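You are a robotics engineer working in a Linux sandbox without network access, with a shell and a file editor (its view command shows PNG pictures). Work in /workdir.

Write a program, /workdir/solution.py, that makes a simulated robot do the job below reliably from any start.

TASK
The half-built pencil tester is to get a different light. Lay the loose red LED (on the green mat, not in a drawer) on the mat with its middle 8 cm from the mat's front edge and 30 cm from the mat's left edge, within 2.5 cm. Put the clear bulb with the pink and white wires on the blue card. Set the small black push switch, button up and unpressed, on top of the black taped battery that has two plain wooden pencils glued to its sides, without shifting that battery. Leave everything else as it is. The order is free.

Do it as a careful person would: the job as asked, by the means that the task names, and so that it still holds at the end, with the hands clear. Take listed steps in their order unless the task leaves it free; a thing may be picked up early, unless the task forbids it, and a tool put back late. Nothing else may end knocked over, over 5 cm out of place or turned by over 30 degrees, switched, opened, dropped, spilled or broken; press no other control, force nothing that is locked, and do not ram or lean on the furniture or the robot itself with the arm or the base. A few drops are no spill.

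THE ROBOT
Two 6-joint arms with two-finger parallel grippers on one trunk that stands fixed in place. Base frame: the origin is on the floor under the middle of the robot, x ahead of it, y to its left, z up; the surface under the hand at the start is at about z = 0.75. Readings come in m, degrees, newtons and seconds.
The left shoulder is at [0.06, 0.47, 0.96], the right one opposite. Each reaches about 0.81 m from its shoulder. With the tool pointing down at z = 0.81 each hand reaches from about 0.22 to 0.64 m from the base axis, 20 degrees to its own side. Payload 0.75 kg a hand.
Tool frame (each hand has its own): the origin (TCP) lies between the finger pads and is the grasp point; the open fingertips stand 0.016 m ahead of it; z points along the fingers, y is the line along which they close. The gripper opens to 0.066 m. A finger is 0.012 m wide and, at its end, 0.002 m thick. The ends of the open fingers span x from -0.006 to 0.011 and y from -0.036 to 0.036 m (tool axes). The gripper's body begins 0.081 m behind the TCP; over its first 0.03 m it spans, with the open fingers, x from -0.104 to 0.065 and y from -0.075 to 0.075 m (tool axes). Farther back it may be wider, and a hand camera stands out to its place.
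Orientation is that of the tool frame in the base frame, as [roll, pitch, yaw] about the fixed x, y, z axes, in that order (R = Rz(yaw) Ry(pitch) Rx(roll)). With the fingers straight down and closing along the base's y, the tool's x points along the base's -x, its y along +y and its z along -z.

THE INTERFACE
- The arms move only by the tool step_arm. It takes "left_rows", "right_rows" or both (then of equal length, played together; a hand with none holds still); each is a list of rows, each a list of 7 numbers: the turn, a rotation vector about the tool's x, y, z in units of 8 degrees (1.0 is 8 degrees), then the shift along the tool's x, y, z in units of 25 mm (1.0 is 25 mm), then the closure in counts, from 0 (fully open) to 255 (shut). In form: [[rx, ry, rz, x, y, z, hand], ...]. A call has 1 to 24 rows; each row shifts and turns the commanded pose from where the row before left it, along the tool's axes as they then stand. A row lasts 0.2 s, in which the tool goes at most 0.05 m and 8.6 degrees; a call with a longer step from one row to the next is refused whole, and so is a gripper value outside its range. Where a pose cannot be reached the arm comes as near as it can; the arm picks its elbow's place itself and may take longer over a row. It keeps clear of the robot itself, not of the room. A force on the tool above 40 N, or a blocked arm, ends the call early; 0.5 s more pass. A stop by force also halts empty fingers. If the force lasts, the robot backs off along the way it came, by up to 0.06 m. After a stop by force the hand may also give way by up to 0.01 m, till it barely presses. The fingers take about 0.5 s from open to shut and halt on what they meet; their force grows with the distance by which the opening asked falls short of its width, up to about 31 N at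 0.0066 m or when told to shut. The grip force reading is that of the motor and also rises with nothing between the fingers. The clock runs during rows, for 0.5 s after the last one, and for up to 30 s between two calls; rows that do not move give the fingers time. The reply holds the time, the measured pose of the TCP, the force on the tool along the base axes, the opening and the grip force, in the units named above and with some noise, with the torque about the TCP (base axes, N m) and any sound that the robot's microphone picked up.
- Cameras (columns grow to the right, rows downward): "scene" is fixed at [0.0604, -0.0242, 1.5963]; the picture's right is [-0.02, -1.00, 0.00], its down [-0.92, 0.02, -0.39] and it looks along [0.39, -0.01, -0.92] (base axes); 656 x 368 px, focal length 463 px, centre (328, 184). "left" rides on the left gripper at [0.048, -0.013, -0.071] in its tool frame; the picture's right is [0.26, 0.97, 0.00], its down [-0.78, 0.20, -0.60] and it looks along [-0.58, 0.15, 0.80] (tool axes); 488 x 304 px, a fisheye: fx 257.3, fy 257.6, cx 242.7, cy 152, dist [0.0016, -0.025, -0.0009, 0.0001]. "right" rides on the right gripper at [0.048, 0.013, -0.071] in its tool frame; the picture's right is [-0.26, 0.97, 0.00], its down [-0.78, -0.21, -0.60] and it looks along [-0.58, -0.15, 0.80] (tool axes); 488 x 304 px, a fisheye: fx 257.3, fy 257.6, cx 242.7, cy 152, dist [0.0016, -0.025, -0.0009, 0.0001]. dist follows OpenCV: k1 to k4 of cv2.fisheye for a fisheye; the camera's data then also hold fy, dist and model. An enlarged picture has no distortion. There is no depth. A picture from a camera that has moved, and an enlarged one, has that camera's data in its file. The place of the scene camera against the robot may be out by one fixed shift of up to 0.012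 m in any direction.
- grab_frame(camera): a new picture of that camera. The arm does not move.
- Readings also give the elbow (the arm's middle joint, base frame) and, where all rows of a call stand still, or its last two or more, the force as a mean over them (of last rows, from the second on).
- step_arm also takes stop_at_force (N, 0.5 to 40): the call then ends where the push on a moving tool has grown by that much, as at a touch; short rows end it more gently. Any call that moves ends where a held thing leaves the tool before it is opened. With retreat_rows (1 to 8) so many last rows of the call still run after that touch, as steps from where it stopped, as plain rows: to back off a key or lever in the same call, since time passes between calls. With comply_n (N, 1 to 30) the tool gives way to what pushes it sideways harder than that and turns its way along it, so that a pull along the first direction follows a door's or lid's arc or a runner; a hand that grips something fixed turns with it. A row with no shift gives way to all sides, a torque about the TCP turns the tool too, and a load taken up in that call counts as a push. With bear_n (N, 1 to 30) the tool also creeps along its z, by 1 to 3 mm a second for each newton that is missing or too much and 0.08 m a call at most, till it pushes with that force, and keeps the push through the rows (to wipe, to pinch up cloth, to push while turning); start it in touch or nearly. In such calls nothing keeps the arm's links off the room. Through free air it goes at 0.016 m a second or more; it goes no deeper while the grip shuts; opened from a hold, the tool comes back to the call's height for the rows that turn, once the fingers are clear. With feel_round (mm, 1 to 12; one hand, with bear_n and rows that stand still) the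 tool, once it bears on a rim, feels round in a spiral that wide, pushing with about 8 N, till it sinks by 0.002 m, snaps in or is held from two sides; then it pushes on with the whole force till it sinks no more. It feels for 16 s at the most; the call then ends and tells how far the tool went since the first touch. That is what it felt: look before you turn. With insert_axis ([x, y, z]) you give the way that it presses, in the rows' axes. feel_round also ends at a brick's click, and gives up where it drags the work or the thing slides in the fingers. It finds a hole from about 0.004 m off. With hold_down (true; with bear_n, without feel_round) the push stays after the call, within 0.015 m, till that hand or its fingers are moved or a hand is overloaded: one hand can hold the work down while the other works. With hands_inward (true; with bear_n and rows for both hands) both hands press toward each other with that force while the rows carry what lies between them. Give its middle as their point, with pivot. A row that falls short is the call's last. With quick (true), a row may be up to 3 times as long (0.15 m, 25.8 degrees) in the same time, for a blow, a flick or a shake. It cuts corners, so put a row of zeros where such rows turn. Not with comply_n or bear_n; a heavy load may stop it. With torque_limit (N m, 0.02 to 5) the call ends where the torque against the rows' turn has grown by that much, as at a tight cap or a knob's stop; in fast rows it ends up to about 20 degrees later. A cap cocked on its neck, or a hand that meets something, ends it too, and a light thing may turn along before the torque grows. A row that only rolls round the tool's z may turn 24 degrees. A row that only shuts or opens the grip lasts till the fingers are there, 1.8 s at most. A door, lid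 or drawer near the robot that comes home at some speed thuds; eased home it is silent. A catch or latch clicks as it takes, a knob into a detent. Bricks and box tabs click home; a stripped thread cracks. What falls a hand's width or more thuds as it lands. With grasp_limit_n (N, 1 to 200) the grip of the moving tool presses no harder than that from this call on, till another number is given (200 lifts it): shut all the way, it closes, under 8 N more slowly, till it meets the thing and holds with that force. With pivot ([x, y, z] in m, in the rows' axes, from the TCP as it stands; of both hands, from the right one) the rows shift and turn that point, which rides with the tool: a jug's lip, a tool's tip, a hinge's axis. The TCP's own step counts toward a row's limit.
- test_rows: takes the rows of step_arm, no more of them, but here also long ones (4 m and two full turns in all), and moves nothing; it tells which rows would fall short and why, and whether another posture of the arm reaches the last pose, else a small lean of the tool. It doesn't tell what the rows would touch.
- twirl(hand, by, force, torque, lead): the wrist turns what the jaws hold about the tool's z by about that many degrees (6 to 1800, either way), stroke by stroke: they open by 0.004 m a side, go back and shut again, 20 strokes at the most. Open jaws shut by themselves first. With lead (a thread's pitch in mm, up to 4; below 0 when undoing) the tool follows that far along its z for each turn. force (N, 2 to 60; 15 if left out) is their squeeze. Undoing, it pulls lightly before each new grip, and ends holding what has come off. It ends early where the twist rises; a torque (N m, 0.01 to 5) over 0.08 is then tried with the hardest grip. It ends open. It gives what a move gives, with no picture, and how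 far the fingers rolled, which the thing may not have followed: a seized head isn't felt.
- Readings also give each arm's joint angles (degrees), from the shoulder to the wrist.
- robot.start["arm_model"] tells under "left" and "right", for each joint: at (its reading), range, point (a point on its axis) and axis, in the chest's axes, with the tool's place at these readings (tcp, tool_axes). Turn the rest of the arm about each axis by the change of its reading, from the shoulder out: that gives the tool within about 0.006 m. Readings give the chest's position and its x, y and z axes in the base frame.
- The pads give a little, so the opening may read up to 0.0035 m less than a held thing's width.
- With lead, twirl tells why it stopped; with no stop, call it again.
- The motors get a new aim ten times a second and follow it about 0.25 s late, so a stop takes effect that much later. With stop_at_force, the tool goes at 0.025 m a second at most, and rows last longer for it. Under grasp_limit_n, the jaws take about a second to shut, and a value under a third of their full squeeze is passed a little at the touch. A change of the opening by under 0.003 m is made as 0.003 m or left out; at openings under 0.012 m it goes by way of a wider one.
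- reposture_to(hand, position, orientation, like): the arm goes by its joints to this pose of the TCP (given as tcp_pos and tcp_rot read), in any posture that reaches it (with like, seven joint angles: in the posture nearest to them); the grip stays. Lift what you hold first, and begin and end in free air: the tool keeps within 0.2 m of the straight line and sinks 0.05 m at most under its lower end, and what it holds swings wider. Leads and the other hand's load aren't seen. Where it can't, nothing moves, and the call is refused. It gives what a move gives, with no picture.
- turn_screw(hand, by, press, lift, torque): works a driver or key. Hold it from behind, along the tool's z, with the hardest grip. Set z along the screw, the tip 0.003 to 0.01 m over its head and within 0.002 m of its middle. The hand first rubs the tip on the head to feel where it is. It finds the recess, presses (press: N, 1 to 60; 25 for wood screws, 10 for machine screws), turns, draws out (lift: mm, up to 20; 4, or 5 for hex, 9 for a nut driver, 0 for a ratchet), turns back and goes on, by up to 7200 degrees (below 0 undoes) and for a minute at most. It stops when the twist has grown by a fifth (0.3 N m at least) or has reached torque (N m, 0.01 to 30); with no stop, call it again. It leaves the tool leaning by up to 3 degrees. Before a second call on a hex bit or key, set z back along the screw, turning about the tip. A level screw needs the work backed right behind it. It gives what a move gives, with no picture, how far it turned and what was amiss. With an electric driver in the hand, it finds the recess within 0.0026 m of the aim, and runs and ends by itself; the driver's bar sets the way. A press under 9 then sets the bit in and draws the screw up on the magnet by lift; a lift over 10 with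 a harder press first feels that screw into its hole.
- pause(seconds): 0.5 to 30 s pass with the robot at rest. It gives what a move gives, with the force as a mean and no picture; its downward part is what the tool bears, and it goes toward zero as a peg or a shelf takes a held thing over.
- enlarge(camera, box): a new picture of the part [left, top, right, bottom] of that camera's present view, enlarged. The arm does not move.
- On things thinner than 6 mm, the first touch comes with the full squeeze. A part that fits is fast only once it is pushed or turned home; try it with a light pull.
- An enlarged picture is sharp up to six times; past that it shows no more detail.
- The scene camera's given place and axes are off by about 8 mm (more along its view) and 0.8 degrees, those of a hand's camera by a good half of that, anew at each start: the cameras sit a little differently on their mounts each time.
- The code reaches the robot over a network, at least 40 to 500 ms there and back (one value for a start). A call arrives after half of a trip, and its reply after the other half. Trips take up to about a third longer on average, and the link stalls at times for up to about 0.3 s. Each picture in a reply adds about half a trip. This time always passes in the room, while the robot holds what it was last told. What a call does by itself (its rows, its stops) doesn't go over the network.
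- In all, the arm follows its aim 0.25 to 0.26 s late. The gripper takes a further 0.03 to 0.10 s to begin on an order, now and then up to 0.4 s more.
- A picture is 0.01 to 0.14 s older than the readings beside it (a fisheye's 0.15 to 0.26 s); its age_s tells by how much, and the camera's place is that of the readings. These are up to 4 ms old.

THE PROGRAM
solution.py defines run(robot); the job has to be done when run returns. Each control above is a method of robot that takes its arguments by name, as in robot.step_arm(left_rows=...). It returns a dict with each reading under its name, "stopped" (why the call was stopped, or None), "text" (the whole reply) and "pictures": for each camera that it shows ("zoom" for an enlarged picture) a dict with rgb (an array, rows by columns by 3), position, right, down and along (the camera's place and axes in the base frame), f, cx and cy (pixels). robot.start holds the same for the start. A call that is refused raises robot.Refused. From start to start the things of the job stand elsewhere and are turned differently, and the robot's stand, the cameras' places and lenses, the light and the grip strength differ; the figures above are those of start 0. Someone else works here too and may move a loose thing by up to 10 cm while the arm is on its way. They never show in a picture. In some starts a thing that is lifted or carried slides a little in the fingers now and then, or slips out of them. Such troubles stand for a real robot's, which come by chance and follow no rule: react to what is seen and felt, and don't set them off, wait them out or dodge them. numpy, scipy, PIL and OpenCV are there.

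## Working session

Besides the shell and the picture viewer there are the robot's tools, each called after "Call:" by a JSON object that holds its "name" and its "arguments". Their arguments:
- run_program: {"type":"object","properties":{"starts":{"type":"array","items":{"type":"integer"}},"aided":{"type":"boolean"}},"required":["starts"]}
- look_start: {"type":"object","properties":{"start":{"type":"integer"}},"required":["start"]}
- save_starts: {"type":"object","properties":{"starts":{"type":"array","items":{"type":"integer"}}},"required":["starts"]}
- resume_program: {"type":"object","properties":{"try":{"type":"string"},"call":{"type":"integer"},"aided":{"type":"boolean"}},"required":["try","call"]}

Start 0 reads:
time_s: 0.0
left_tcp_pos: [0.3395, 0.1014, 1.0239]
left_tcp_rot: [179.4, -0.4, -180.0]
left_ft_force: [0.8, 0.4, 0.5]
left_moment: [-0.02, 0.0, -0.04]
left_opening: 0.066
left_grip_force: 0.2
left_joint angles: [52.8, 21.5, 0.0, 67.3, 0.0, 92.0, 52.7]
left_elbow: [0.1601, 0.338, 1.2168]
right_tcp_pos: [0.3992, -0.2175, 0.98]
right_tcp_rot: [-179.7, -0.4, -179.9]
right_ft_force: [0.1, 0.6, -0.8]
right_moment: [-0.03, 0.04, 0.03]
right_opening: 0.066
right_grip_force: 0.0
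right_joint angles: [36.7, 14.0, 0.0, 86.9, 0.0, 79.6, 36.6]
right_elbow: [0.1652, -0.3919, 1.2369]
chest position: [0.0001, -0.0001, 0.9599]
chest axes: [[1.0, 0.0, 0.0], [0.0, 1.0, 0.0], [0.0, 0.0, 1.0]]
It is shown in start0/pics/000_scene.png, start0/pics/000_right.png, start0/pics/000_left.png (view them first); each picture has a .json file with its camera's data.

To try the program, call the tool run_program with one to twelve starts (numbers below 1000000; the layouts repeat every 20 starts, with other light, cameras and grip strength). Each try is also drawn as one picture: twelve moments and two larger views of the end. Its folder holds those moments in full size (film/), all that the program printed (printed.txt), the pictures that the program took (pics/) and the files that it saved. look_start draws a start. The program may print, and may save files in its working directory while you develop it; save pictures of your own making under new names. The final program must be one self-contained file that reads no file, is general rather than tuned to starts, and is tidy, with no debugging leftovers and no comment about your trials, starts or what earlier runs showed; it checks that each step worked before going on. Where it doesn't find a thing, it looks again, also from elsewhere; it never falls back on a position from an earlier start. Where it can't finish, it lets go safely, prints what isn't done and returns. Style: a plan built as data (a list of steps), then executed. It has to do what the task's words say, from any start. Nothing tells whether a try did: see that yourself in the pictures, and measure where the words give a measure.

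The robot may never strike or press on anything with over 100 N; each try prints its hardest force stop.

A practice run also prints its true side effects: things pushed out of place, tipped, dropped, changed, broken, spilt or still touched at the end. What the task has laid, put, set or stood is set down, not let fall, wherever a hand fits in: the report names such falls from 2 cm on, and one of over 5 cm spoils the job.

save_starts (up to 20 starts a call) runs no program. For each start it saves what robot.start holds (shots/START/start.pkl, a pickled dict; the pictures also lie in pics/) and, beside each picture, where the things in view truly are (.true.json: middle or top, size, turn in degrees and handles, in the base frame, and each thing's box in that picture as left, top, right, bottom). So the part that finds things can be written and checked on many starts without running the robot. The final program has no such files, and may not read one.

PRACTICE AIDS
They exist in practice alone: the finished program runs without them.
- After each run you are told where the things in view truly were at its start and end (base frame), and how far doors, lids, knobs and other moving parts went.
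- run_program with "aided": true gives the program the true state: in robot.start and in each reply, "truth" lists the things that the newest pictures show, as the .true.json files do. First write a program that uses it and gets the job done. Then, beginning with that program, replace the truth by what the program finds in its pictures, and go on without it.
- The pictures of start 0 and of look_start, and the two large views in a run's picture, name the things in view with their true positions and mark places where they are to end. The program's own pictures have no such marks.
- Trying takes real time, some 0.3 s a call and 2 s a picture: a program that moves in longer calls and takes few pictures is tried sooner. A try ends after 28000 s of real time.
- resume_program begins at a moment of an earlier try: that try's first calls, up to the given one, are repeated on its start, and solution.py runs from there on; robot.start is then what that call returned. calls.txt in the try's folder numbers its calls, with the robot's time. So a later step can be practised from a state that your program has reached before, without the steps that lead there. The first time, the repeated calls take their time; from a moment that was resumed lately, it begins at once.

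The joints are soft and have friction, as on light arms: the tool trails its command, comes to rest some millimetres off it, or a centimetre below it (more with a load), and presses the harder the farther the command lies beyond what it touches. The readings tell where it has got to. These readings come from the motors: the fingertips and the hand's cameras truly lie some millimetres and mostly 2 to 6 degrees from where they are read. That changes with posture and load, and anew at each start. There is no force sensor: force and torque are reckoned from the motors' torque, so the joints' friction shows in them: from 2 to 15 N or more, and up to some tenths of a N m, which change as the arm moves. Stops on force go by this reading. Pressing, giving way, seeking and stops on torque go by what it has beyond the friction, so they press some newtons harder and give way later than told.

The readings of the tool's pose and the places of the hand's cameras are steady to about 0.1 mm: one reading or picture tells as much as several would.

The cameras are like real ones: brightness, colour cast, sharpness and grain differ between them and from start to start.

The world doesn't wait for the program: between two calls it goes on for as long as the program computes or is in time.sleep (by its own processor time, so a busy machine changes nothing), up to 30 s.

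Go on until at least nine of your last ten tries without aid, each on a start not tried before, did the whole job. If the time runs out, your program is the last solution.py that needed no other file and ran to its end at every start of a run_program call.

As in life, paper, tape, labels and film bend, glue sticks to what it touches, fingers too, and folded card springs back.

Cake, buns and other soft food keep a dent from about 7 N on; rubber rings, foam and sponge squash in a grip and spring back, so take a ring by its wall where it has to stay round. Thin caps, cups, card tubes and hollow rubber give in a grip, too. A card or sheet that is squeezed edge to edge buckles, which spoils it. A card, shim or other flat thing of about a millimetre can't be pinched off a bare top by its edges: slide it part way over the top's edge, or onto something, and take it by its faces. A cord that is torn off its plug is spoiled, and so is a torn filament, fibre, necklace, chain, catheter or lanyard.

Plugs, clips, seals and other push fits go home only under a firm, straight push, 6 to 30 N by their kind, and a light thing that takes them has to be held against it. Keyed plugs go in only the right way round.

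```bash
cd /workdir; ls -laR . | head -50; cat start0/pics/*.json; nproc; free -g; python3 -c "import cv2, scipy, numpy; print(cv2.__version__, scipy.__version__, numpy.__version__)"; pip list 2>/dev/null | head -100
```

```text
.:
total 16
drwxr-xr-x  4 agent agent 4096 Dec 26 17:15 .
drwxr-xr-x 22 root  root  4096 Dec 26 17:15 ..
drwxr-xr-x  2 agent agent 4096 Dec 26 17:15 pics
drwxr-xr-x  3 agent agent 4096 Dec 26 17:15 start0

./pics:
total 8
drwxr-xr-x 2 agent agent 4096 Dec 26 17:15 .
drwxr-xr-x 4 agent agent 4096 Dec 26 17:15 ..

./start0:
total 12
drwxr-xr-x 3 agent agent 4096 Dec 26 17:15 .
drwxr-xr-x 4 agent agent 4096 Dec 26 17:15 ..
drwxr-xr-x 2 agent agent 4096 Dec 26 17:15 pics

./start0/pics:
total 844
drwxr-xr-x 2 agent agent   4096 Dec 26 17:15 .
drwxr-xr-x 3 agent agent   4096 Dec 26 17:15 ..
-rw-r--r-- 1 agent agent    273 Jan  1  1970 000_left.json
-rw-r--r-- 1 agent agent 213981 Jan  1  1970 000_left.png
-rw-r--r-- 1 agent agent    274 Jan  1  1970 000_right.json
-rw-r--r-- 1 agent agent 230283 Jan  1  1970 000_right.png
-rw-r--r-- 1 agent agent    200 Jan  1  1970 000_scene.json
-rw-r--r-- 1 agent agent 392785 Jan  1  1970 000_scene.png
{"position": [0.2928, 0.0869, 1.0942], "right": [-0.2569, 0.9664, 0.0126], "down": [0.7797, 0.1994, 0.5935], "along": [0.571, 0.1624, -0.8047], "f": 257.3, "cx": 242.7, "cy": 152.0, "fy": 257.6, "dist": [0.0016, -0.025, -0.0009, 0.0001], "model": "fisheye", "age_s": 0.198}{"position": [0.3524, -0.2046, 1.051], "right": [0.2528, 0.9675, -0.0073], "down": [0.7804, -0.1994, 0.5928], "along": [0.572, -0.1555, -0.8054], "f": 257.3, "cx": 242.7, "cy": 152.0, "fy": 257.6, "dist": [0.0016, -0.025, -0.0009, 0.0001], "model": "fisheye", "age_s": 0.16}{"position": [0.0604, -0.0242, 1.5963], "right": [-0.0247, -0.9997, 0.0], "down":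 [-0.9212, 0.0228, -0.3884], "along": [0.3883, -0.0096, -0.9215], "f": 463.0, "cx": 328.0, "cy": 184.0, "age_s": 0.091}2
               total        used        free      shared  buff/cache   available
Mem:               3           0           3           0           0           3
Swap:              0           0           0
4.12.0 1.16.1 2.3.5
```

View /workdir/start0/pics/000_scene.png

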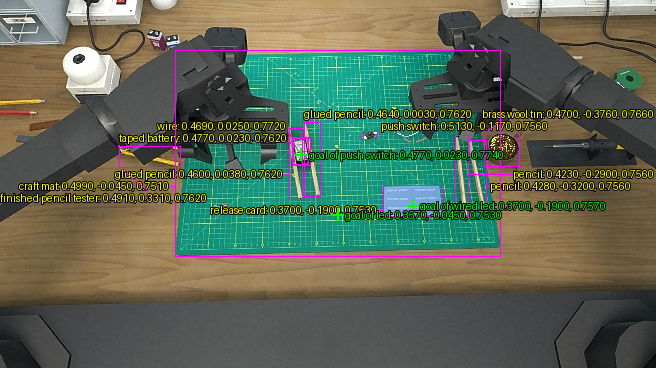

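View /workdir/start0/pics/000_right.png

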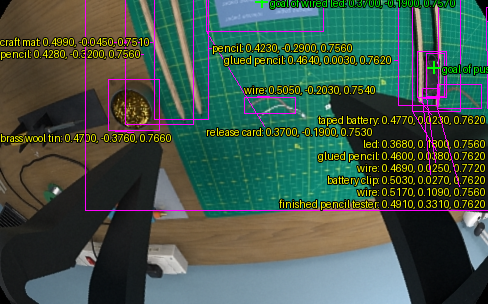

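View /workdir/start0/pics/000_left.png

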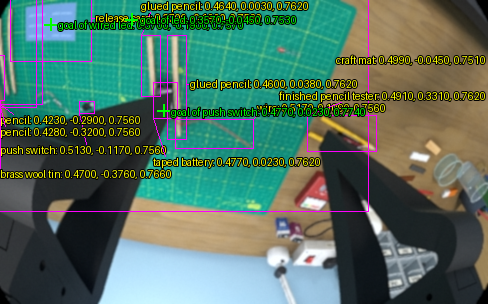

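Call:
{"name": "save_starts", "arguments": {"starts": [0,1,2,3,4,5,6,7,8,9,10,11,12,13,14,15,16,17,18,19]}}

```text
shots/0: start.pkl, pics/000_scene.true.json, pics/000_right.true.json, pics/000_left.true.json
shots/1: start.pkl, pics/000_scene.true.json, pics/000_right.true.json, pics/000_left.true.json
shots/2: start.pkl, pics/000_scene.true.json, pics/000_right.true.json, pics/000_left.true.json
shots/3: start.pkl, pics/000_scene.true.json, pics/000_right.true.json, pics/000_left.true.json
shots/4: start.pkl, pics/000_scene.true.json, pics/000_right.true.json, pics/000_left.true.json
shots/5: start.pkl, pics/000_scene.true.json, pics/000_right.true.json, pics/000_left.true.json
shots/6: start.pkl, pics/000_scene.true.json, pics/000_right.true.json, pics/000_left.true.json
shots/7: start.pkl, pics/000_scene.true.json, pics/000_right.true.json, pics/000_left.true.json
shots/8: start.pkl, pics/000_scene.true.json, pics/000_right.true.json, pics/000_left.true.json
shots/9: start.pkl, pics/000_scene.true.json, pics/000_right.true.json, pics/000_left.true.json
shots/10: start.pkl, pics/000_scene.true.json, pics/000_right.true.json, pics/000_left.true.json
shots/11: start.pkl, pics/000_scene.true.json, pics/000_right.true.json, pics/000_left.true.json
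shots/12: start.pkl, pics/000_scene.true.json, pics/000_right.true.json, pics/000_left.true.json
shots/13: start.pkl, pics/000_scene.true.json, pics/000_right.true.json, pics/000_left.true.json
shots/14: start.pkl, pics/000_scene.true.json, pics/000_right.true.json, pics/000_left.true.json
shots/15: start.pkl, pics/000_scene.true.json, pics/000_right.true.json, pics/000_left.true.json
shots/16: start.pkl, pics/000_scene.true.json, pics/000_right.true.json, pics/000_left.true.json
shots/17: start.pkl, pics/000_scene.true.json, pics/000_right.true.json, pics/000_left.true.json
shots/18: start.pkl, pics/000_scene.true.json, pics/000_right.true.json, pics/000_left.true.json
shots/19: start.pkl, pics/000_scene.true.json, pics/000_right.true.json, pics/000_left.true.json
```

```bash
cd /workdir; ls shots/0 shots/0/pics; cat shots/0/pics/000_scene.true.json | python3 -m json.tool --compact | sed 's/},{/},\n{/g'; python3 -c "
import pickle
d=pickle.load(open('shots/0/start.pkl','rb'))
for k,v in d.items():
    if k=='pictures':
        for c,p in v.items(): print(c,{a:(b if a!='rgb' else b.shape) for a,b in p.items()})
    else: print(k,repr(v))
"; python3 -c "import torch" ; python3 -c "import sklearn"; python3 -c "import matplotlib"; python3 -c "import skimage"; which gcc g++ cc; python3 --version; python3 -c "help('modules')" 2>/dev/null | head -100
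```

```text
shots/0:
pics
start.pkl

shots/0/pics:
000_left.json
000_left.png
000_left.true.json
000_right.json
000_right.png
000_right.true.json
000_scene.json
000_scene.png
000_scene.true.json
{"time_s":0.0,"things":[{"name":"push switch","centre":[0.513,-0.117,0.756],"size":[0.031,0.013,0.006],"yaw":-63.0,"tilt":0,"foot_top_z":[0.753,0.759],"box":[363,131,377,139]},
{"name":"taped battery","centre":[0.477,0.023,0.762],"size":[0.027,0.018,0.049],"yaw":-81.0,"tilt":90,"foot_top_z":[0.753,0.771],"box":[293,138,310,165]},
{"name":"release card","centre":[0.37,-0.19,0.753],"size":[0.11,0.06,0.001],"yaw":-90.0,"tilt":0,"foot_top_z":[0.753,0.754],"box":[383,185,443,216]},
{"name":"led","centre":[0.368,0.18,0.756],"size":[0.036,0.005,0.006],"yaw":-90.0,"tilt":2,"foot_top_z":[0.753,0.76]},
{"name":"craft mat","top":[0.424,-0.045,0.753],"size":[0.32,0.18],"yaw":-90.0},
{"name":"pencil","centre":[0.423,-0.29,0.756],"size":[0.172,0.008,0.007],"yaw":-2.0,"tilt":0,"foot_top_z":[0.753,0.76],"box":[455,135,468,216]},
{"name":"pencil","centre":[0.428,-0.32,0.756],"size":[0.172,0.008,0.007],"yaw":2.0,"tilt":0,"foot_top_z":[0.753,0.76],"box":[468,140,486,213]},
{"name":"wire","centre":[0.505,-0.203,0.754],"corners":[[0.521,-0.173,0.755],[0.521,-0.173,0.755],[0.509,-0.235,0.753],[0.51,-0.237,0.753]],"top_z":0.755},
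{"name":"brass wool tin","centre":[0.47,-0.376,0.766],"size":[0.06,0.06,0.032],"yaw":-90.0,"tilt":0,"foot_top_z":[0.75,0.782],"box":[484,133,519,166]},
{"name":"glued pencil","centre":[0.46,0.038,0.762],"size":[0.168,0.008,0.007],"yaw":9.0,"tilt":90,"foot_top_z":[0.758,0.766],"box":[289,128,302,199]},
{"name":"wire","centre":[0.469,0.025,0.772],"corners":[[0.505,0.039,0.768],[0.504,0.04,0.771],[0.445,0.016,0.771],[0.448,0.009,0.771]],"top_z":0.773,"box":[292,137,308,164]},
{"name":"craft mat","centre":[0.499,-0.045,0.751],"size":[0.6,0.45,0.003],"yaw":-90.0,"tilt":0,"foot_top_z":[0.75,0.753],"box":[175,50,500,256]},
{"name":"glued pencil","centre":[0.464,0.003,0.762],"size":[0.165,0.008,0.007],"yaw":9.0,"tilt":90,"foot_top_z":[0.758,0.766],"box":[304,122,320,196]},
{"name":"battery clip","centre":[0.503,0.027,0.762],"size":[0.025,0.013,0.005],"yaw":-81.0,"tilt":90,"foot_top_z":[0.756,0.768]},
{"name":"wire","centre":[0.517,0.109,0.756],"corners":[[0.543,0.178,0.754],[0.543,0.178,0.754],[0.504,0.04,0.767],[0.504,0.04,0.767]],"top_z":0.767},
{"name":"finished pencil tester","centre":[0.491,0.331,0.762],"size":[0.041,0.15,0.024],"yaw":-15.0,"tilt":0,"foot_top_z":[0.75,0.774],"box":[119,146,180,167]}]}
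stopped None
text 'time_s: 0.0\nleft_tcp_pos: [0.3395, 0.1014, 1.0239]\nleft_tcp_rot: [179.4, -0.4, -180.0]\nleft_ft_force: [0.8, 0.4, 0.5]\nleft_moment: [-0.02, 0.0, -0.04]\nleft_opening: 0.066\nleft_grip_force: 0.2\nleft_joint angles: [52.8, 21.5, 0.0, 67.3, 0.0, 92.0, 52.7]\nleft_elbow: [0.1601, 0.338, 1.2168]\nright_tcp_pos: [0.3992, -0.2175, 0.98]\nright_tcp_rot: [-179.7, -0.4, -179.9]\nright_ft_force: [0.1, 0.6, -0.8]\nright_moment: [-0.03, 0.04, 0.03]\nright_opening: 0.066\nright_grip_force: 0.0\nright_joint angles: [36.7, 14.0, 0.0, 86.9, 0.0, 79.6, 36.6]\nright_elbow: [0.1652, -0.3919, 1.2369]\nchest position: [0.0001, -0.0001, 0.9599]\nchest axes: [[1.0, 0.0, 0.0], [0.0, 1.0, 0.0], [0.0, 0.0, 1.0]]'
time_s 0.0
left_tcp_pos [0.3395, 0.1014, 1.0239]
left_tcp_rot [179.4, -0.4, -180.0]
left_ft_force [0.8, 0.4, 0.5]
left_moment [-0.02, 0.0, -0.04]
left_opening 0.066
left_grip_force 0.2
left_joint angles [52.8, 21.5, 0.0, 67.3, 0.0, 92.0, 52.7]
left_elbow [0.1601, 0.338, 1.2168]
right_tcp_pos [0.3992, -0.2175, 0.98]
right_tcp_rot [-179.7, -0.4, -179.9]
right_ft_force [0.1, 0.6, -0.8]
right_moment [-0.03, 0.04, 0.03]
right_opening 0.066
right_grip_force 0.0
right_joint angles [36.7, 14.0, 0.0, 86.9, 0.0, 79.6, 36.6]
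right_elbow [0.1652, -0.3919, 1.2369]
chest position [0.0001, -0.0001, 0.9599]
chest axes [[1.0, 0.0, 0.0], [0.0, 1.0, 0.0], [0.0, 0.0, 1.0]]
scene {'position': array([ 0.0604, -0.0242,  1.5963]), 'right': array([-0.0247, -0.9997,  0.    ]), 'down': array([-0.9212,  0.0228, -0.3884]), 'along': array([ 0.3883, -0.0096, -0.9215]), 'f': 463.0, 'cx': 328.0, 'cy': 184.0, 'age_s': 0.091, 'rgb': (368, 656, 3)}
right {'position': array([ 0.3524, -0.2046,  1.051 ]), 'right': array([ 0.2528,  0.9675, -0.0073]), 'down': array([ 0.7804, -0.1994,  0.5928]), 'along': array([ 0.572 , -0.1555, -0.8054]), 'f': 257.3, 'cx': 242.7, 'cy': 152.0, 'fy': 257.6, 'dist': array([ 0.0016, -0.025 , -0.0009,  0.0001]), 'model': 'fisheye', 'age_s': 0.16, 'rgb': (304, 488, 3)}
left {'position': array([0.2928, 0.0869, 1.0942]), 'right': array([-0.2569,  0.9664,  0.0126]), 'down': array([0.7797, 0.1994, 0.5935]), 'along': array([ 0.571 ,  0.1624, -0.8047]), 'f': 257.3, 'cx': 242.7, 'cy': 152.0, 'fy': 257.6, 'dist': array([ 0.0016, -0.025 , -0.0009,  0.0001]), 'model': 'fisheye', 'age_s': 0.198, 'rgb': (304, 488, 3)}
arm_model {'left': {'at': [52.83, 21.5, 0.0, 67.3, 0.0, 92.0, 52.75], 'range': [[-175.0, 175.0], [-104.0, 70.0], [0.0, 0.0], [2.0, 178.0], [-175.0, 175.0], [-105.0, 126.0], [-175.0, 175.0]], 'point': [[0.06, 0.47, -0.048], [0.06, 0.47, 0.0], [0.06, 0.47, 0.0], [0.1599, 0.3382, 0.2573], [0.2807, 0.1789, 0.2615], [0.3411, 0.0992, 0.2636], [0.3402, 0.1004, 0.1588]], 'axis': [[0.0, 0.0, -1.0], [0.7969, 0.6042, 0.0], [0.0, 0.0, 0.0], [0.7969, 0.6042, 0.0], [-0.604, 0.7967, -0.0209], [0.7969, 0.6042, 0.0], [0.0085, -0.0111, 0.9999]], 'slides': [False, False, False, False, False, False, False], 'tcp': [0.3395, 0.1014, 0.0638], 'tool_axes': [[-1.0, 0.0007, 0.0077], [0.0008, 0.9999, 0.0111], [-0.0077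, 0.0111, -0.9999]]}, 'right': {'at': [36.66, 14.01, 0.0, 86.93, 0.0, 79.64, 36.55], 'range': [[-175.0, 175.0], [-104.0, 70.0], [0.0, 0.0], [2.0, 178.0], [-175.0, 175.0], [-105.0, 126.0], [-175.0, 175.0]], 'point': [[0.06, -0.47, -0.0481], [0.06, -0.47, 0.0], [0.06, -0.47, 0.0], [0.1646, -0.3921, 0.2767], [0.3221, -0.2749, 0.2387], [0.4009, -0.2163, 0.2197], [0.4, -0.2169, 0.115]], 'axis': [[0.0, 0.0, 1.0], [-0.5971, 0.8022, 0.0], [0.0, 0.0, 0.0], [-0.5971, 0.8022, 0.0], [0.7876, 0.5862, -0.1898], [-0.5971, 0.8022, 0.0], [-0.0082, -0.0061, -0.9999]], 'slides': [False, False, False, False, False, False, False], 'tcp': [0.3993, -0.2175, 0.02], 'tool_axes': [[-1.0, -0.0011, 0.0074], [-0.0011, 1.0, -0.0061], [-0.0074, -0.0061, -1.0]]}}
Python 3.13.15

Please wait a moment while I gather a list of all available modules...

OpenGL              _stat               fcntl               readline
PIL                 _statistics         filecmp             reprlib
__future__          _string             fileinput           resource
__hello__           _strptime           fnmatch             rlcompleter
__phello__          _struct             fractions           robot_link
_abc                _suggestions        fsspec              runpy
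_aix_support        _symtable           ftplib              sched
_android_support    _sysconfig          functools           scipy
_apple_support      _sysconfigdata__linux_x86_64-linux-gnu gc                  secrets
_ast                _testbuffer         genericpath         select
_asyncio            _testcapi           getopt              selectors
_bisect             _testclinic         getpass             shelve
_blake2             _testclinic_limited gettext             shlex
_bz2                _testexternalinspection glfw                shutil
_codecs             _testimportmultiple glob                signal
_codecs_cn          _testinternalcapi   graphlib            site
_codecs_hk          _testlimitedcapi    grp                 smtplib
_codecs_iso2022     _testmultiphase     gzip                socket
_codecs_jp          _testsinglephase    hashlib             socketserver
_codecs_kr          _thread             heapq               sqlite3
_codecs_tw          _threading_local    hmac                sre_compile
_collections        _tokenize           html                sre_constants
_collections_abc    _tracemalloc        http                sre_parse
_colorize           _typing             idlelib             ssl
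_compat_pickle      _uuid               imaplib             stat
_compression        _warnings           importlib           statistics
_contextvars        _weakref            importlib_resources string
_csv                _weakrefset         inspect             stringprep
_ctypes             _xxtestfuzz         io                  struct
_ctypes_test        _zoneinfo           ipaddress           subprocess
_curses             abc                 itertools           symtable
_curses_panel       absl                json                sys
_datetime           antigravity         keyword             sysconfig
_dbm                argparse            linecache           syslog
_decimal            array               locale              tabnanny
_elementtree        ast                 logging             tarfile
_functools          asyncio             lzma                tempfile
_gdbm               atexit              mailbox             termios
_hashlib            base64              marshal             test
_heapq              bdb                 math                textwrap
_imp                binascii            mimetypes           this
_interpchannels     bisect              mmap                threading
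_interpqueues       builtins            modulefinder        time
_interpreters       bz2                 mujoco              timeit
_io                 cProfile            multiprocessing     tkinter
_ios_support        calendar            netrc               token
_json               cmath               ntpath              tokenize
_locale             cmd                 nturl2path          tomllib
_lsprof             code                numbers             trace
_lzma               codecs              numpy               traceback
_markupbase         codeop              opcode              tracemalloc
_md5                collections         operator            tty
_multibytecodec     colorsys            optparse            turtle
_multiprocessing    compileall          os                  turtledemo
_opcode             concurrent          pathlib             types
_opcode_metadata    configparser        pdb                 typing
_operator           contextlib          pickle              typing_extensions
_osx_support        contextvars         pickletools         unicodedata
_pickle             copy                pkgutil             unittest
_posixshmem         copyreg             platform            urllib
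_posixsubprocess    csv                 plistlib            uuid
_py_abc             ctypes              poplib              venv
_pydatetime         curses              posix               warnings
_pydecimal          cv2                 posixpath           wave
_pyio               dataclasses         pprint              weakref
_pylong             datetime            profile             webbrowser
_pyrepl             dbm                 pstats              wsgiref
_queue              decimal             pty                 xml
_random             difflib             pwd                 xmlrpc
_sha1               dis                 py_compile          xxlimited
_sha2               doctest             pyclbr              xxlimited_35
_sha3               email               pydoc               xxsubtype
_signal             encodings           pydoc_data          zipapp
_sitebuiltins       ensurepip           pyexpat             zipfile
_socket             enum                queue               zipimport
_sqlite3            errno               quopri              zipp
_sre                etils               random              zlib
_ssl                faulthandler        re                  zoneinfo

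Enter any module name to get more help.  Or, type "modules spam" to search
for modules whose name or summary contain the string "spam".
Traceback (most recent call last):
  File "<string>", line 1, in <module>
    import torch
ModuleNotFoundError: No module named 'torch'
Traceback (most recent call last):
  File "<string>", line 1, in <module>
    import sklearn
ModuleNotFoundError: No module named 'sklearn'
Traceback (most recent call last):
  File "<string>", line 1, in <module>
    import matplotlib
ModuleNotFoundError: No module named 'matplotlib'
Traceback (most recent call last):
  File "<string>", line 1, in <module>
    import skimage
ModuleNotFoundError: No module named 'skimage'
which: no gcc in (/usr/local/sbin:/usr/local/bin:/usr/sbin:/usr/bin:/sbin:/bin)
which: no g++ in (/usr/local/sbin:/usr/local/bin:/usr/sbin:/usr/bin:/sbin:/bin)
which: no cc in (/usr/local/sbin:/usr/local/bin:/usr/sbin:/usr/bin:/sbin:/bin)
```

```bash
cd /workdir; mkdir -p dev v; cat > dev/tab.py <<'E'
import json,pickle,sys
import numpy as np
for s in range(20):
    th={}
    for c in ['scene','left','right']:
        for t in json.load(open(f'shots/{s}/pics/000_{c}.true.json'))['things']:
            k=(t['name'],tuple(t.get('centre',t.get('top'))))
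            th[k]=t
    d=pickle.load(open(f'shots/{s}/start.pkl','rb'))
    print('==',s,d['left_tcp_pos'],d['right_tcp_pos'],d['pictures']['scene']['position'],d['pictures']['scene']['f'], d['chest position'])
    for k,t in sorted(th.items()):
        if t['name'] in('glued pencil','battery clip'): continue
        if t['name']=='wire' and s>2: continue
        print('   ',t['name'],k[1],t.get('size'),t.get('yaw'),t.get('tilt'),t.get('corners',''))
E
python3 dev/tab.py
python3 - <<'E'
from PIL import Image
for g in range(5):
    W=Image.new('RGB',(656*2*3//2,368*2*3//2))
    for i in range(4):
        im=Image.open(f'/workdir/shots/{g*4+i}/pics/000_scene.png').resize((984,552),Image.LANCZOS)
        W.paste(im,((i%2)*984,(i//2)*552))
    W.save(f'/workdir/v/sc{g}.png')
E
```

```text
== 0 [0.3395, 0.1014, 1.0239] [0.3992, -0.2175, 0.98] [ 0.0604 -0.0242  1.5963] 463.0 [0.0001, -0.0001, 0.9599]
    brass wool tin (0.47, -0.376, 0.766) [0.06, 0.06, 0.032] -90.0 0 
    craft mat (0.424, -0.045, 0.753) [0.32, 0.18] -90.0 None 
    craft mat (0.499, -0.045, 0.751) [0.6, 0.45, 0.003] -90.0 0 
    finished pencil tester (0.491, 0.331, 0.762) [0.041, 0.15, 0.024] -15.0 0 
    led (0.368, 0.18, 0.756) [0.036, 0.005, 0.006] -90.0 2 
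    pencil (0.423, -0.29, 0.756) [0.172, 0.008, 0.007] -2.0 0 
    pencil (0.428, -0.32, 0.756) [0.172, 0.008, 0.007] 2.0 0 
    push switch (0.513, -0.117, 0.756) [0.031, 0.013, 0.006] -63.0 0 
    release card (0.37, -0.19, 0.753) [0.11, 0.06, 0.001] -90.0 0 
    taped battery (0.477, 0.023, 0.762) [0.027, 0.018, 0.049] -81.0 90 
    wire (0.469, 0.025, 0.772) None None None [[0.505, 0.039, 0.768], [0.504, 0.04, 0.771], [0.445, 0.016, 0.771], [0.448, 0.009, 0.771]]
    wire (0.505, -0.203, 0.754) None None None [[0.521, -0.173, 0.755], [0.521, -0.173, 0.755], [0.509, -0.235, 0.753], [0.51, -0.237, 0.753]]
    wire (0.517, 0.109, 0.756) None None None [[0.543, 0.178, 0.754], [0.543, 0.178, 0.754], [0.504, 0.04, 0.767], [0.504, 0.04, 0.767]]
== 1 [0.4449, 0.2641, 0.9847] [0.3258, -0.1383, 1.0445] [0.409  0.165  1.6178] 444.6 [-0.0001, -0.0, 0.96]
    battery meter (0.57, 0.385, 0.762) [0.064, 0.095, 0.024] -98.0 0 
    craft mat (0.374, 0.005, 0.753) [0.32, 0.18] -90.0 None 
    finished pencil tester (0.441, 0.381, 0.762) [0.041, 0.15, 0.024] -15.0 0 
    led (0.322, 0.233, 0.756) [0.036, 0.005, 0.006] -90.0 2 
    pencil (0.373, -0.24, 0.756) [0.172, 0.008, 0.007] -2.0 0 
    pencil (0.378, -0.27, 0.756) [0.172, 0.008, 0.007] 2.0 0 
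    push switch (0.462, -0.056, 0.756) [0.031, 0.013, 0.006] -58.0 0 
    release card (0.32, -0.14, 0.753) [0.11, 0.06, 0.001] -90.0 0 
    taped battery (0.427, 0.073, 0.762) [0.027, 0.018, 0.049] -81.0 90 
    tester button (0.439, 0.376, 0.777) None None None 
    wire (0.419, 0.075, 0.772) None None None [[0.455, 0.089, 0.768], [0.454, 0.089, 0.771], [0.395, 0.066, 0.771], [0.398, 0.059, 0.771]]
    wire (0.467, 0.159, 0.756) None None None [[0.493, 0.228, 0.754], [0.493, 0.228, 0.754], [0.454, 0.09, 0.767], [0.454, 0.09, 0.767]]
    wired led (0.51, -0.017, 0.756) [0.022, 0.01, 0.006] 115.0 1 
== 2 [0.4044, 0.1043, 0.9418] [0.4072, -0.313, 1.0063] [ 0.1396 -0.0749  1.5863] 409.8 [-0.0001, -0.0001, 0.9599]
    brass wool tin (0.47, -0.376, 0.766) [0.06, 0.06, 0.032] -90.0 0 
    craft mat (0.424, -0.045, 0.753) [0.32, 0.18] -90.0 None 
    craft mat (0.499, -0.045, 0.751) [0.6, 0.45, 0.003] -90.0 0 
    finished pencil tester (0.491, 0.331, 0.762) [0.041, 0.15, 0.024] -15.0 0 
    led (0.38, 0.087, 0.756) [0.036, 0.005, 0.006] -90.0 2 
    pencil (0.423, -0.29, 0.756) [0.172, 0.008, 0.007] -2.0 0 
    pencil (0.428, -0.32, 0.756) [0.172, 0.008, 0.007] 2.0 0 
    push switch (0.515, -0.122, 0.756) [0.031, 0.013, 0.006] 20.0 0 
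    push switch button (0.515, -0.122, 0.762) None None None 
    release card (0.37, -0.19, 0.753) [0.11, 0.06, 0.001] -90.0 0 
    taped battery (0.477, 0.023, 0.762) [0.027, 0.018, 0.049] -81.0 90 
    wire (0.469, 0.025, 0.772) None None None [[0.505, 0.039, 0.768], [0.504, 0.039, 0.771], [0.445, 0.016, 0.771], [0.448, 0.009, 0.771]]
    wire (0.517, 0.109, 0.756) None None None [[0.543, 0.178, 0.754], [0.543, 0.178, 0.754], [0.504, 0.04, 0.767], [0.504, 0.04, 0.767]]
== 3 [0.4128, 0.2175, 0.996] [0.4181, -0.2164, 0.9603] [0.1115 0.1507 1.5906] 476.5 [0.0, -0.0, 0.96]
    brass wool tin (0.47, -0.326, 0.766) [0.06, 0.06, 0.032] -90.0 0 
    craft mat (0.424, 0.005, 0.753) [0.32, 0.18] -90.0 None 
    finished pencil tester (0.491, 0.381, 0.762) [0.041, 0.15, 0.024] -15.0 0 
    led (0.404, 0.222, 0.756) [0.036, 0.005, 0.006] -90.0 2 
    pencil (0.423, -0.24, 0.756) [0.172, 0.008, 0.007] -2.0 0 
    pencil (0.428, -0.27, 0.756) [0.172, 0.008, 0.007] 2.0 0 
    push switch (0.534, -0.058, 0.756) [0.031, 0.013, 0.006] -109.0 0 
    release card (0.37, -0.14, 0.753) [0.11, 0.06, 0.001] -90.0 0 
    taped battery (0.477, 0.073, 0.762) [0.027, 0.018, 0.049] -81.0 90 
== 4 [0.3313, 0.1256, 1.044] [0.3188, -0.1535, 1.0216] [ 0.1779 -0.1077  1.9826] 505.5 [-0.0001, 0.0, 0.9601]
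    battery meter (0.57, 0.335, 0.762) [0.064, 0.095, 0.024] -98.0 0 
    brass wool tin (0.42, -0.376, 0.766) [0.06, 0.06, 0.032] -90.0 0 
    craft mat (0.374, -0.045, 0.753) [0.32, 0.18] -90.0 None 
    craft mat (0.449, -0.045, 0.751) [0.6, 0.45, 0.003] -90.0 0 
    finished pencil tester (0.441, 0.331, 0.762) [0.041, 0.15, 0.024] -15.0 0 
    led (0.286, 0.158, 0.756) [0.036, 0.005, 0.006] -90.0 2 
    pencil (0.373, -0.29, 0.756) [0.172, 0.008, 0.007] -2.0 0 
    pencil (0.378, -0.32, 0.756) [0.172, 0.008, 0.007] 2.0 0 
    push switch (0.464, -0.111, 0.756) [0.031, 0.013, 0.006] -108.0 0 
    release card (0.32, -0.19, 0.753) [0.11, 0.06, 0.001] -90.0 0 
    taped battery (0.427, 0.023, 0.762) [0.027, 0.018, 0.049] -81.0 90 
    tester button (0.439, 0.326, 0.777) None None None 
== 5 [0.412, 0.3011, 1.0253] [0.3873, -0.6221, 0.9473] [ 0.1782 -0.269   1.8418] 505.5 [-0.0, -0.0, 0.9601]
    craft mat (0.424, 0.105, 0.753) [0.32, 0.18] -90.0 None 
    finished pencil tester (0.491, 0.481, 0.762) [0.041, 0.15, 0.024] -15.0 0 
    led (0.41, 0.36, 0.756) [0.036, 0.005, 0.006] -90.0 2 
    pliers (0.457, -0.801, 0.758) [0.173, 0.04, 0.016] -90.0 1 
    push switch (0.51, 0.031, 0.756) [0.031, 0.013, 0.006] 64.0 0 
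    release card (0.37, -0.04, 0.753) [0.11, 0.06, 0.001] -90.0 0 
    solder reel (0.621, -0.508, 0.762) [0.077, 0.052, 0.024] -70.0 0 
    soldering iron (0.464, -0.406, 0.784) [0.223, 0.023, 0.023] -90.0 5 
    soldering iron cord (0.624, -0.619, 0.76) None None None [[0.83, -0.51, 0.801], [0.83, -0.51, 0.801], [0.465, -0.519, 0.784], [0.492, -0.678, 0.753]]
    soldering iron stand (0.465, -0.39, 0.773) [0.21, 0.06, 0.046] -90.0 0 
    taped battery (0.477, 0.173, 0.762) [0.027, 0.018, 0.049] -81.0 90 
== 6 [0.3387, 0.1043, 1.0309] [0.4087, -0.2266, 0.9719] [ 0.0681 -0.0489  1.569 ] 431.9 [-0.0, 0.0, 0.9599]
    brass wool tin (0.47, -0.376, 0.766) [0.06, 0.06, 0.032] -90.0 0 
    craft mat (0.424, -0.045, 0.753) [0.32, 0.18] -90.0 None 
    craft mat (0.499, -0.045, 0.751) [0.6, 0.45, 0.003] -90.0 0 
    finished pencil tester (0.491, 0.331, 0.762) [0.041, 0.15, 0.024] -15.0 0 
    led (0.342, 0.107, 0.756) [0.036, 0.005, 0.006] -90.0 2 
    pencil (0.423, -0.29, 0.756) [0.172, 0.008, 0.007] -2.0 0 
    pencil (0.428, -0.32, 0.756) [0.172, 0.008, 0.007] 2.0 0 
    push switch (0.512, -0.127, 0.756) [0.031, 0.013, 0.006] 3.0 0 
    release card (0.37, -0.19, 0.753) [0.11, 0.06, 0.001] -90.0 0 
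    soldering iron stand (0.465, -0.54, 0.773) [0.21, 0.06, 0.046] -90.0 0 
    taped battery (0.477, 0.023, 0.762) [0.027, 0.018, 0.049] -81.0 90 
== 7 [0.3854, 0.2215, 0.9433] [0.3915, -0.1464, 0.9779] [0.241  0.0288 1.65  ] 464.7 [-0.0001, -0.0, 0.9602]
    battery meter (0.62, 0.385, 0.762) [0.064, 0.095, 0.024] -98.0 0 
    brass wool tin (0.47, -0.326, 0.766) [0.06, 0.06, 0.032] -90.0 0 
    craft mat (0.424, 0.005, 0.753) [0.32, 0.18] -90.0 None 
    craft mat (0.499, 0.005, 0.751) [0.6, 0.45, 0.003] -90.0 0 
    finished pencil tester (0.491, 0.381, 0.762) [0.041, 0.15, 0.024] -15.0 0 
    led (0.37, 0.268, 0.756) [0.036, 0.005, 0.006] -90.0 2 
    pencil (0.423, -0.24, 0.756) [0.172, 0.008, 0.007] -2.0 0 
    pencil (0.428, -0.27, 0.756) [0.172, 0.008, 0.007] 2.0 0 
    push switch (0.511, -0.064, 0.756) [0.031, 0.013, 0.006] -149.0 0 
    release card (0.37, -0.14, 0.753) [0.11, 0.06, 0.001] -90.0 0 
    taped battery (0.477, 0.073, 0.762) [0.027, 0.018, 0.049] -81.0 90 
== 8 [0.3397, 0.1006, 1.0121] [0.3789, -0.1773, 0.9863] [0.596  0.1765 1.9485] 505.5 [0.0001, -0.0001, 0.96]
    brass wool tin (0.47, -0.376, 0.766) [0.06, 0.06, 0.032] -90.0 0 
    craft mat (0.424, -0.045, 0.753) [0.32, 0.18] -90.0 None 
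    craft mat (0.499, -0.045, 0.751) [0.6, 0.45, 0.003] -90.0 0 
    finished pencil tester (0.491, 0.331, 0.762) [0.041, 0.15, 0.024] -15.0 0 
    led (0.353, 0.176, 0.756) [0.036, 0.005, 0.006] -90.0 2 
    pencil (0.423, -0.29, 0.756) [0.172, 0.008, 0.007] -2.0 0 
    pencil (0.428, -0.32, 0.756) [0.172, 0.008, 0.007] 2.0 0 
    push switch (0.534, -0.108, 0.756) [0.031, 0.013, 0.006] -109.0 0 
    release card (0.37, -0.19, 0.753) [0.11, 0.06, 0.001] -90.0 0 
    soldering iron stand (0.465, -0.54, 0.773) [0.21, 0.06, 0.046] -90.0 0 
    taped battery (0.477, 0.023, 0.762) [0.027, 0.018, 0.049] -81.0 90 
    tester button (0.489, 0.326, 0.777) None None None 
== 9 [0.4245, 0.2128, 0.9782] [0.3893, -0.1513, 0.9512] [0.1768 0.0507 1.6263] 442.1 [-0.0001, 0.0001, 0.96]
    brass wool tin (0.42, -0.326, 0.766) [0.06, 0.06, 0.032] -90.0 0 
    craft mat (0.374, 0.005, 0.753) [0.32, 0.18] -90.0 None 
    craft mat (0.449, 0.005, 0.751) [0.6, 0.45, 0.003] -90.0 0 
    led (0.364, 0.202, 0.756) [0.036, 0.005, 0.006] -90.0 2 
    pencil (0.373, -0.24, 0.756) [0.172, 0.008, 0.007] -2.0 0 
    pencil (0.378, -0.27, 0.756) [0.172, 0.008, 0.007] 2.0 0 
    push switch (0.484, -0.058, 0.756) [0.031, 0.013, 0.006] -109.0 0 
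    push switch button (0.484, -0.058, 0.762) None None None 
    release card (0.32, -0.14, 0.753) [0.11, 0.06, 0.001] -90.0 0 
    taped battery (0.427, 0.073, 0.762) [0.027, 0.018, 0.049] -81.0 90 
== 10 [0.3302, 0.1288, 1.0318] [0.3649, -0.2029, 1.0268] [0.5049 0.1229 1.585 ] 484.3 [0.0001, 0.0001, 0.9601]
    brass wool tin (0.42, -0.326, 0.766) [0.06, 0.06, 0.032] -90.0 0 
    craft mat (0.374, 0.005, 0.753) [0.32, 0.18] -90.0 None 
    craft mat (0.449, 0.005, 0.751) [0.6, 0.45, 0.003] -90.0 0 
    finished pencil tester (0.441, 0.381, 0.762) [0.041, 0.15, 0.024] -15.0 0 
    led (0.311, 0.189, 0.756) [0.036, 0.005, 0.006] -90.0 2 
    pencil (0.373, -0.24, 0.756) [0.172, 0.008, 0.007] -2.0 0 
    pencil (0.378, -0.27, 0.756) [0.172, 0.008, 0.007] 2.0 0 
    push switch (0.453, -0.059, 0.756) [0.031, 0.013, 0.006] 111.0 0 
    release card (0.32, -0.14, 0.753) [0.11, 0.06, 0.001] -90.0 0 
    soldering iron stand (0.415, -0.49, 0.773) [0.21, 0.06, 0.046] -90.0 0 
    taped battery (0.427, 0.073, 0.762) [0.027, 0.018, 0.049] -81.0 90 
== 11 [0.35, 0.2293, 0.9998] [0.3295, -0.1299, 1.0503] [0.1497 0.1073 1.6029] 505.5 [0.0001, -0.0, 0.9601]
    brass wool tin (0.42, -0.276, 0.766) [0.06, 0.06, 0.032] -90.0 0 
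    craft mat (0.374, 0.055, 0.753) [0.32, 0.18] -90.0 None 
    craft mat (0.449, 0.055, 0.751) [0.6, 0.45, 0.003] -90.0 0 
    finished pencil tester (0.441, 0.431, 0.762) [0.041, 0.15, 0.024] -15.0 0 
    led (0.358, 0.208, 0.756) [0.036, 0.005, 0.006] -90.0 2 
    pencil (0.373, -0.19, 0.756) [0.172, 0.008, 0.007] -2.0 0 
    pencil (0.378, -0.22, 0.756) [0.172, 0.008, 0.007] 2.0 0 
    push switch (0.458, -0.03, 0.756) [0.031, 0.013, 0.006] 101.0 0 
    release card (0.32, -0.09, 0.753) [0.11, 0.06, 0.001] -90.0 0 
    taped battery (0.427, 0.123, 0.762) [0.027, 0.018, 0.049] -81.0 90 
    tester button (0.439, 0.426, 0.777) None None None 
== 12 [0.4557, 0.33, 0.9795] [0.3453, -0.078, 0.9714] [0.1863 0.112  1.6474] 459.0 [0.0001, 0.0, 0.9599]
    battery meter (0.57, 0.485, 0.762) [0.064, 0.095, 0.024] -98.0 0 
    brass wool tin (0.42, -0.226, 0.766) [0.06, 0.06, 0.032] -90.0 0 
    craft mat (0.374, 0.105, 0.753) [0.32, 0.18] -90.0 None 
    finished pencil tester (0.441, 0.481, 0.762) [0.041, 0.15, 0.024] -15.0 0 
    led (0.316, 0.282, 0.756) [0.036, 0.005, 0.006] -90.0 2 
    pencil (0.373, -0.14, 0.756) [0.172, 0.008, 0.007] -2.0 0 
    pencil (0.378, -0.17, 0.756) [0.172, 0.008, 0.007] 2.0 0 
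    push switch (0.484, 0.042, 0.756) [0.031, 0.013, 0.006] -109.0 0 
    push switch button (0.484, 0.042, 0.762) None None None 
    release card (0.32, -0.04, 0.753) [0.11, 0.06, 0.001] -90.0 0 
    taped battery (0.427, 0.173, 0.762) [0.027, 0.018, 0.049] -81.0 90 
== 13 [0.337, 0.1101, 1.0368] [0.4109, -0.3033, 0.9847] [ 0.1191 -0.1709  1.5899] 458.9 [-0.0001, 0.0003, 0.9601]
    brass wool tin (0.47, -0.376, 0.766) [0.06, 0.06, 0.032] -90.0 0 
    craft mat (0.424, -0.045, 0.753) [0.32, 0.18] -90.0 None 
    craft mat (0.499, -0.045, 0.751) [0.6, 0.45, 0.003] -90.0 0 
    led (0.346, 0.141, 0.756) [0.036, 0.005, 0.006] -90.0 2 
    pencil (0.423, -0.29, 0.756) [0.172, 0.008, 0.007] -2.0 0 
    pencil (0.428, -0.32, 0.756) [0.172, 0.008, 0.007] 2.0 0 
    push switch (0.502, -0.104, 0.756) [0.031, 0.013, 0.006] -163.0 0 
    release card (0.37, -0.19, 0.753) [0.11, 0.06, 0.001] -90.0 0 
    soldering iron (0.464, -0.557, 0.784) [0.223, 0.023, 0.023] -90.0 5 
    soldering iron stand (0.465, -0.54, 0.773) [0.21, 0.06, 0.046] -90.0 0 
    taped battery (0.477, 0.023, 0.762) [0.027, 0.018, 0.049] -81.0 90 
== 14 [0.3791, 0.1768, 0.9753] [0.3287, -0.1325, 1.0112] [0.1154 0.0106 1.6462] 445.6 [-0.0001, 0.0001, 0.9598]
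    craft mat (0.374, 0.005, 0.753) [0.32, 0.18] -90.0 None 
    craft mat (0.449, 0.005, 0.751) [0.6, 0.45, 0.003] -90.0 0 
    led (0.335, 0.287, 0.756) [0.036, 0.005, 0.006] -90.0 2 
    pencil (0.373, -0.24, 0.756) [0.172, 0.008, 0.007] -2.0 0 
    pencil (0.378, -0.27, 0.756) [0.172, 0.008, 0.007] 2.0 0 
    push switch (0.46, -0.054, 0.756) [0.031, 0.013, 0.006] 53.0 0 
    push switch button (0.46, -0.054, 0.762) None None None 
    release card (0.32, -0.14, 0.753) [0.11, 0.06, 0.001] -90.0 0 
    taped battery (0.427, 0.073, 0.762) [0.027, 0.018, 0.049] -81.0 90 
    tester button (0.439, 0.376, 0.777) None None None 
== 15 [0.3357, 0.1123, 1.0182] [0.3242, -0.1428, 0.9988] [ 0.129  -0.0363  1.6044] 411.5 [0.0002, 0.0002, 0.9601]
    brass wool tin (0.42, -0.325, 0.766) [0.06, 0.06, 0.032] -90.0 0 
    craft mat (0.374, 0.005, 0.753) [0.32, 0.18] -90.0 None 
    craft mat (0.449, 0.005, 0.751) [0.6, 0.45, 0.003] -90.0 0 
    finished pencil tester (0.441, 0.381, 0.762) [0.041, 0.15, 0.024] -15.0 0 
    led (0.296, 0.118, 0.756) [0.036, 0.005, 0.006] -90.0 2 
    pencil (0.373, -0.24, 0.756) [0.172, 0.008, 0.007] -2.0 0 
    pencil (0.378, -0.27, 0.756) [0.172, 0.008, 0.007] 2.0 0 
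    push switch (0.461, -0.073, 0.756) [0.031, 0.013, 0.006] -156.0 3 
    release card (0.32, -0.14, 0.753) [0.11, 0.06, 0.001] -90.0 0 
    soldering iron stand (0.415, -0.49, 0.773) [0.21, 0.06, 0.046] -90.0 0 
    taped battery (0.427, 0.073, 0.762) [0.027, 0.018, 0.049] -81.0 90 
== 16 [0.3396, 0.1012, 1.0067] [0.3613, -0.2102, 1.0317] [0.4269 0.0904 1.6367] 446.2 [0.0001, 0.0002, 0.96]
    battery meter (0.62, 0.335, 0.762) [0.064, 0.095, 0.024] -98.0 0 
    brass wool tin (0.47, -0.376, 0.766) [0.06, 0.06, 0.032] -90.0 0 
    craft mat (0.424, -0.045, 0.753) [0.32, 0.18] -90.0 None 
    craft mat (0.499, -0.045, 0.751) [0.6, 0.45, 0.003] -90.0 0 
    finished pencil tester (0.491, 0.331, 0.762) [0.041, 0.15, 0.024] -15.0 0 
    led (0.387, 0.199, 0.756) [0.036, 0.005, 0.006] -90.0 2 
    pencil (0.423, -0.29, 0.756) [0.172, 0.008, 0.007] -2.0 0 
    pencil (0.428, -0.32, 0.756) [0.172, 0.008, 0.007] 2.0 0 
    push switch (0.517, -0.123, 0.756) [0.031, 0.013, 0.006] -39.0 0 
    release card (0.37, -0.19, 0.753) [0.11, 0.06, 0.001] -90.0 0 
    taped battery (0.477, 0.023, 0.762) [0.027, 0.018, 0.049] -81.0 90 
== 17 [0.3866, 0.1601, 0.9415] [0.3267, -0.1365, 1.0409] [0.0507 0.0349 1.6064] 418.9 [-0.0001, 0.0, 0.96]
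    craft mat (0.374, 0.005, 0.753) [0.32, 0.18] -90.0 None 
    craft mat (0.449, 0.005, 0.751) [0.6, 0.45, 0.003] -90.0 0 
    finished pencil tester (0.441, 0.381, 0.762) [0.041, 0.15, 0.024] -15.0 0 
    led (0.326, 0.248, 0.756) [0.036, 0.005, 0.006] -90.0 2 
    pencil (0.373, -0.24, 0.756) [0.172, 0.008, 0.007] -2.0 0 
    pencil (0.378, -0.27, 0.756) [0.172, 0.008, 0.007] 2.0 0 
    push switch (0.456, -0.068, 0.756) [0.031, 0.013, 0.006] -167.0 0 
    push switch button (0.456, -0.068, 0.762) None None None 
    release card (0.32, -0.14, 0.753) [0.11, 0.06, 0.001] -90.0 0 
    taped battery (0.427, 0.073, 0.762) [0.027, 0.018, 0.049] -81.0 90 
    tester button (0.439, 0.376, 0.777) None None None 
== 18 [0.3362, 0.1091, 1.0481] [0.4299, -0.2421, 0.966] [ 0.1064 -0.0968  1.9466] 505.5 [0.0, -0.0001, 0.96]
    brass wool tin (0.47, -0.376, 0.766) [0.06, 0.06, 0.032] -90.0 0 
    craft mat (0.424, -0.045, 0.753) [0.32, 0.18] -90.0 None 
    craft mat (0.499, -0.045, 0.751) [0.6, 0.45, 0.003] -90.0 0 
    led (0.341, 0.061, 0.756) [0.036, 0.005, 0.006] -90.0 2 
    pencil (0.423, -0.29, 0.756) [0.172, 0.008, 0.007] -2.0 0 
    pencil (0.428, -0.32, 0.756) [0.172, 0.008, 0.007] 2.0 0 
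    push switch (0.534, -0.107, 0.756) [0.031, 0.013, 0.006] -109.0 0 
    release card (0.37, -0.19, 0.753) [0.11, 0.06, 0.001] -90.0 0 
    soldering iron stand (0.465, -0.54, 0.773) [0.21, 0.06, 0.046] -90.0 0 
    taped battery (0.477, 0.023, 0.762) [0.027, 0.018, 0.049] -81.0 90 
== 19 [0.3404, 0.0991, 0.9831] [0.4246, -0.2645, 0.9605] [0.0878 0.0433 1.5786] 447.6 [0.0, -0.0001, 0.9601]
    brass wool tin (0.42, -0.376, 0.766) [0.06, 0.06, 0.032] -90.0 0 
    craft mat (0.374, -0.045, 0.753) [0.32, 0.18] -90.0 None 
    craft mat (0.449, -0.045, 0.751) [0.6, 0.45, 0.003] -90.0 0 
    led (0.298, 0.078, 0.756) [0.036, 0.005, 0.006] -90.0 2 
    pencil (0.373, -0.29, 0.756) [0.172, 0.008, 0.007] -2.0 0 
    pencil (0.378, -0.32, 0.756) [0.172, 0.008, 0.007] 2.0 0 
    push switch (0.484, -0.107, 0.756) [0.031, 0.013, 0.006] -109.0 0 
    release card (0.32, -0.19, 0.753) [0.11, 0.06, 0.001] -90.0 0 
    taped battery (0.427, 0.023, 0.762) [0.027, 0.018, 0.049] -81.0 90 
```

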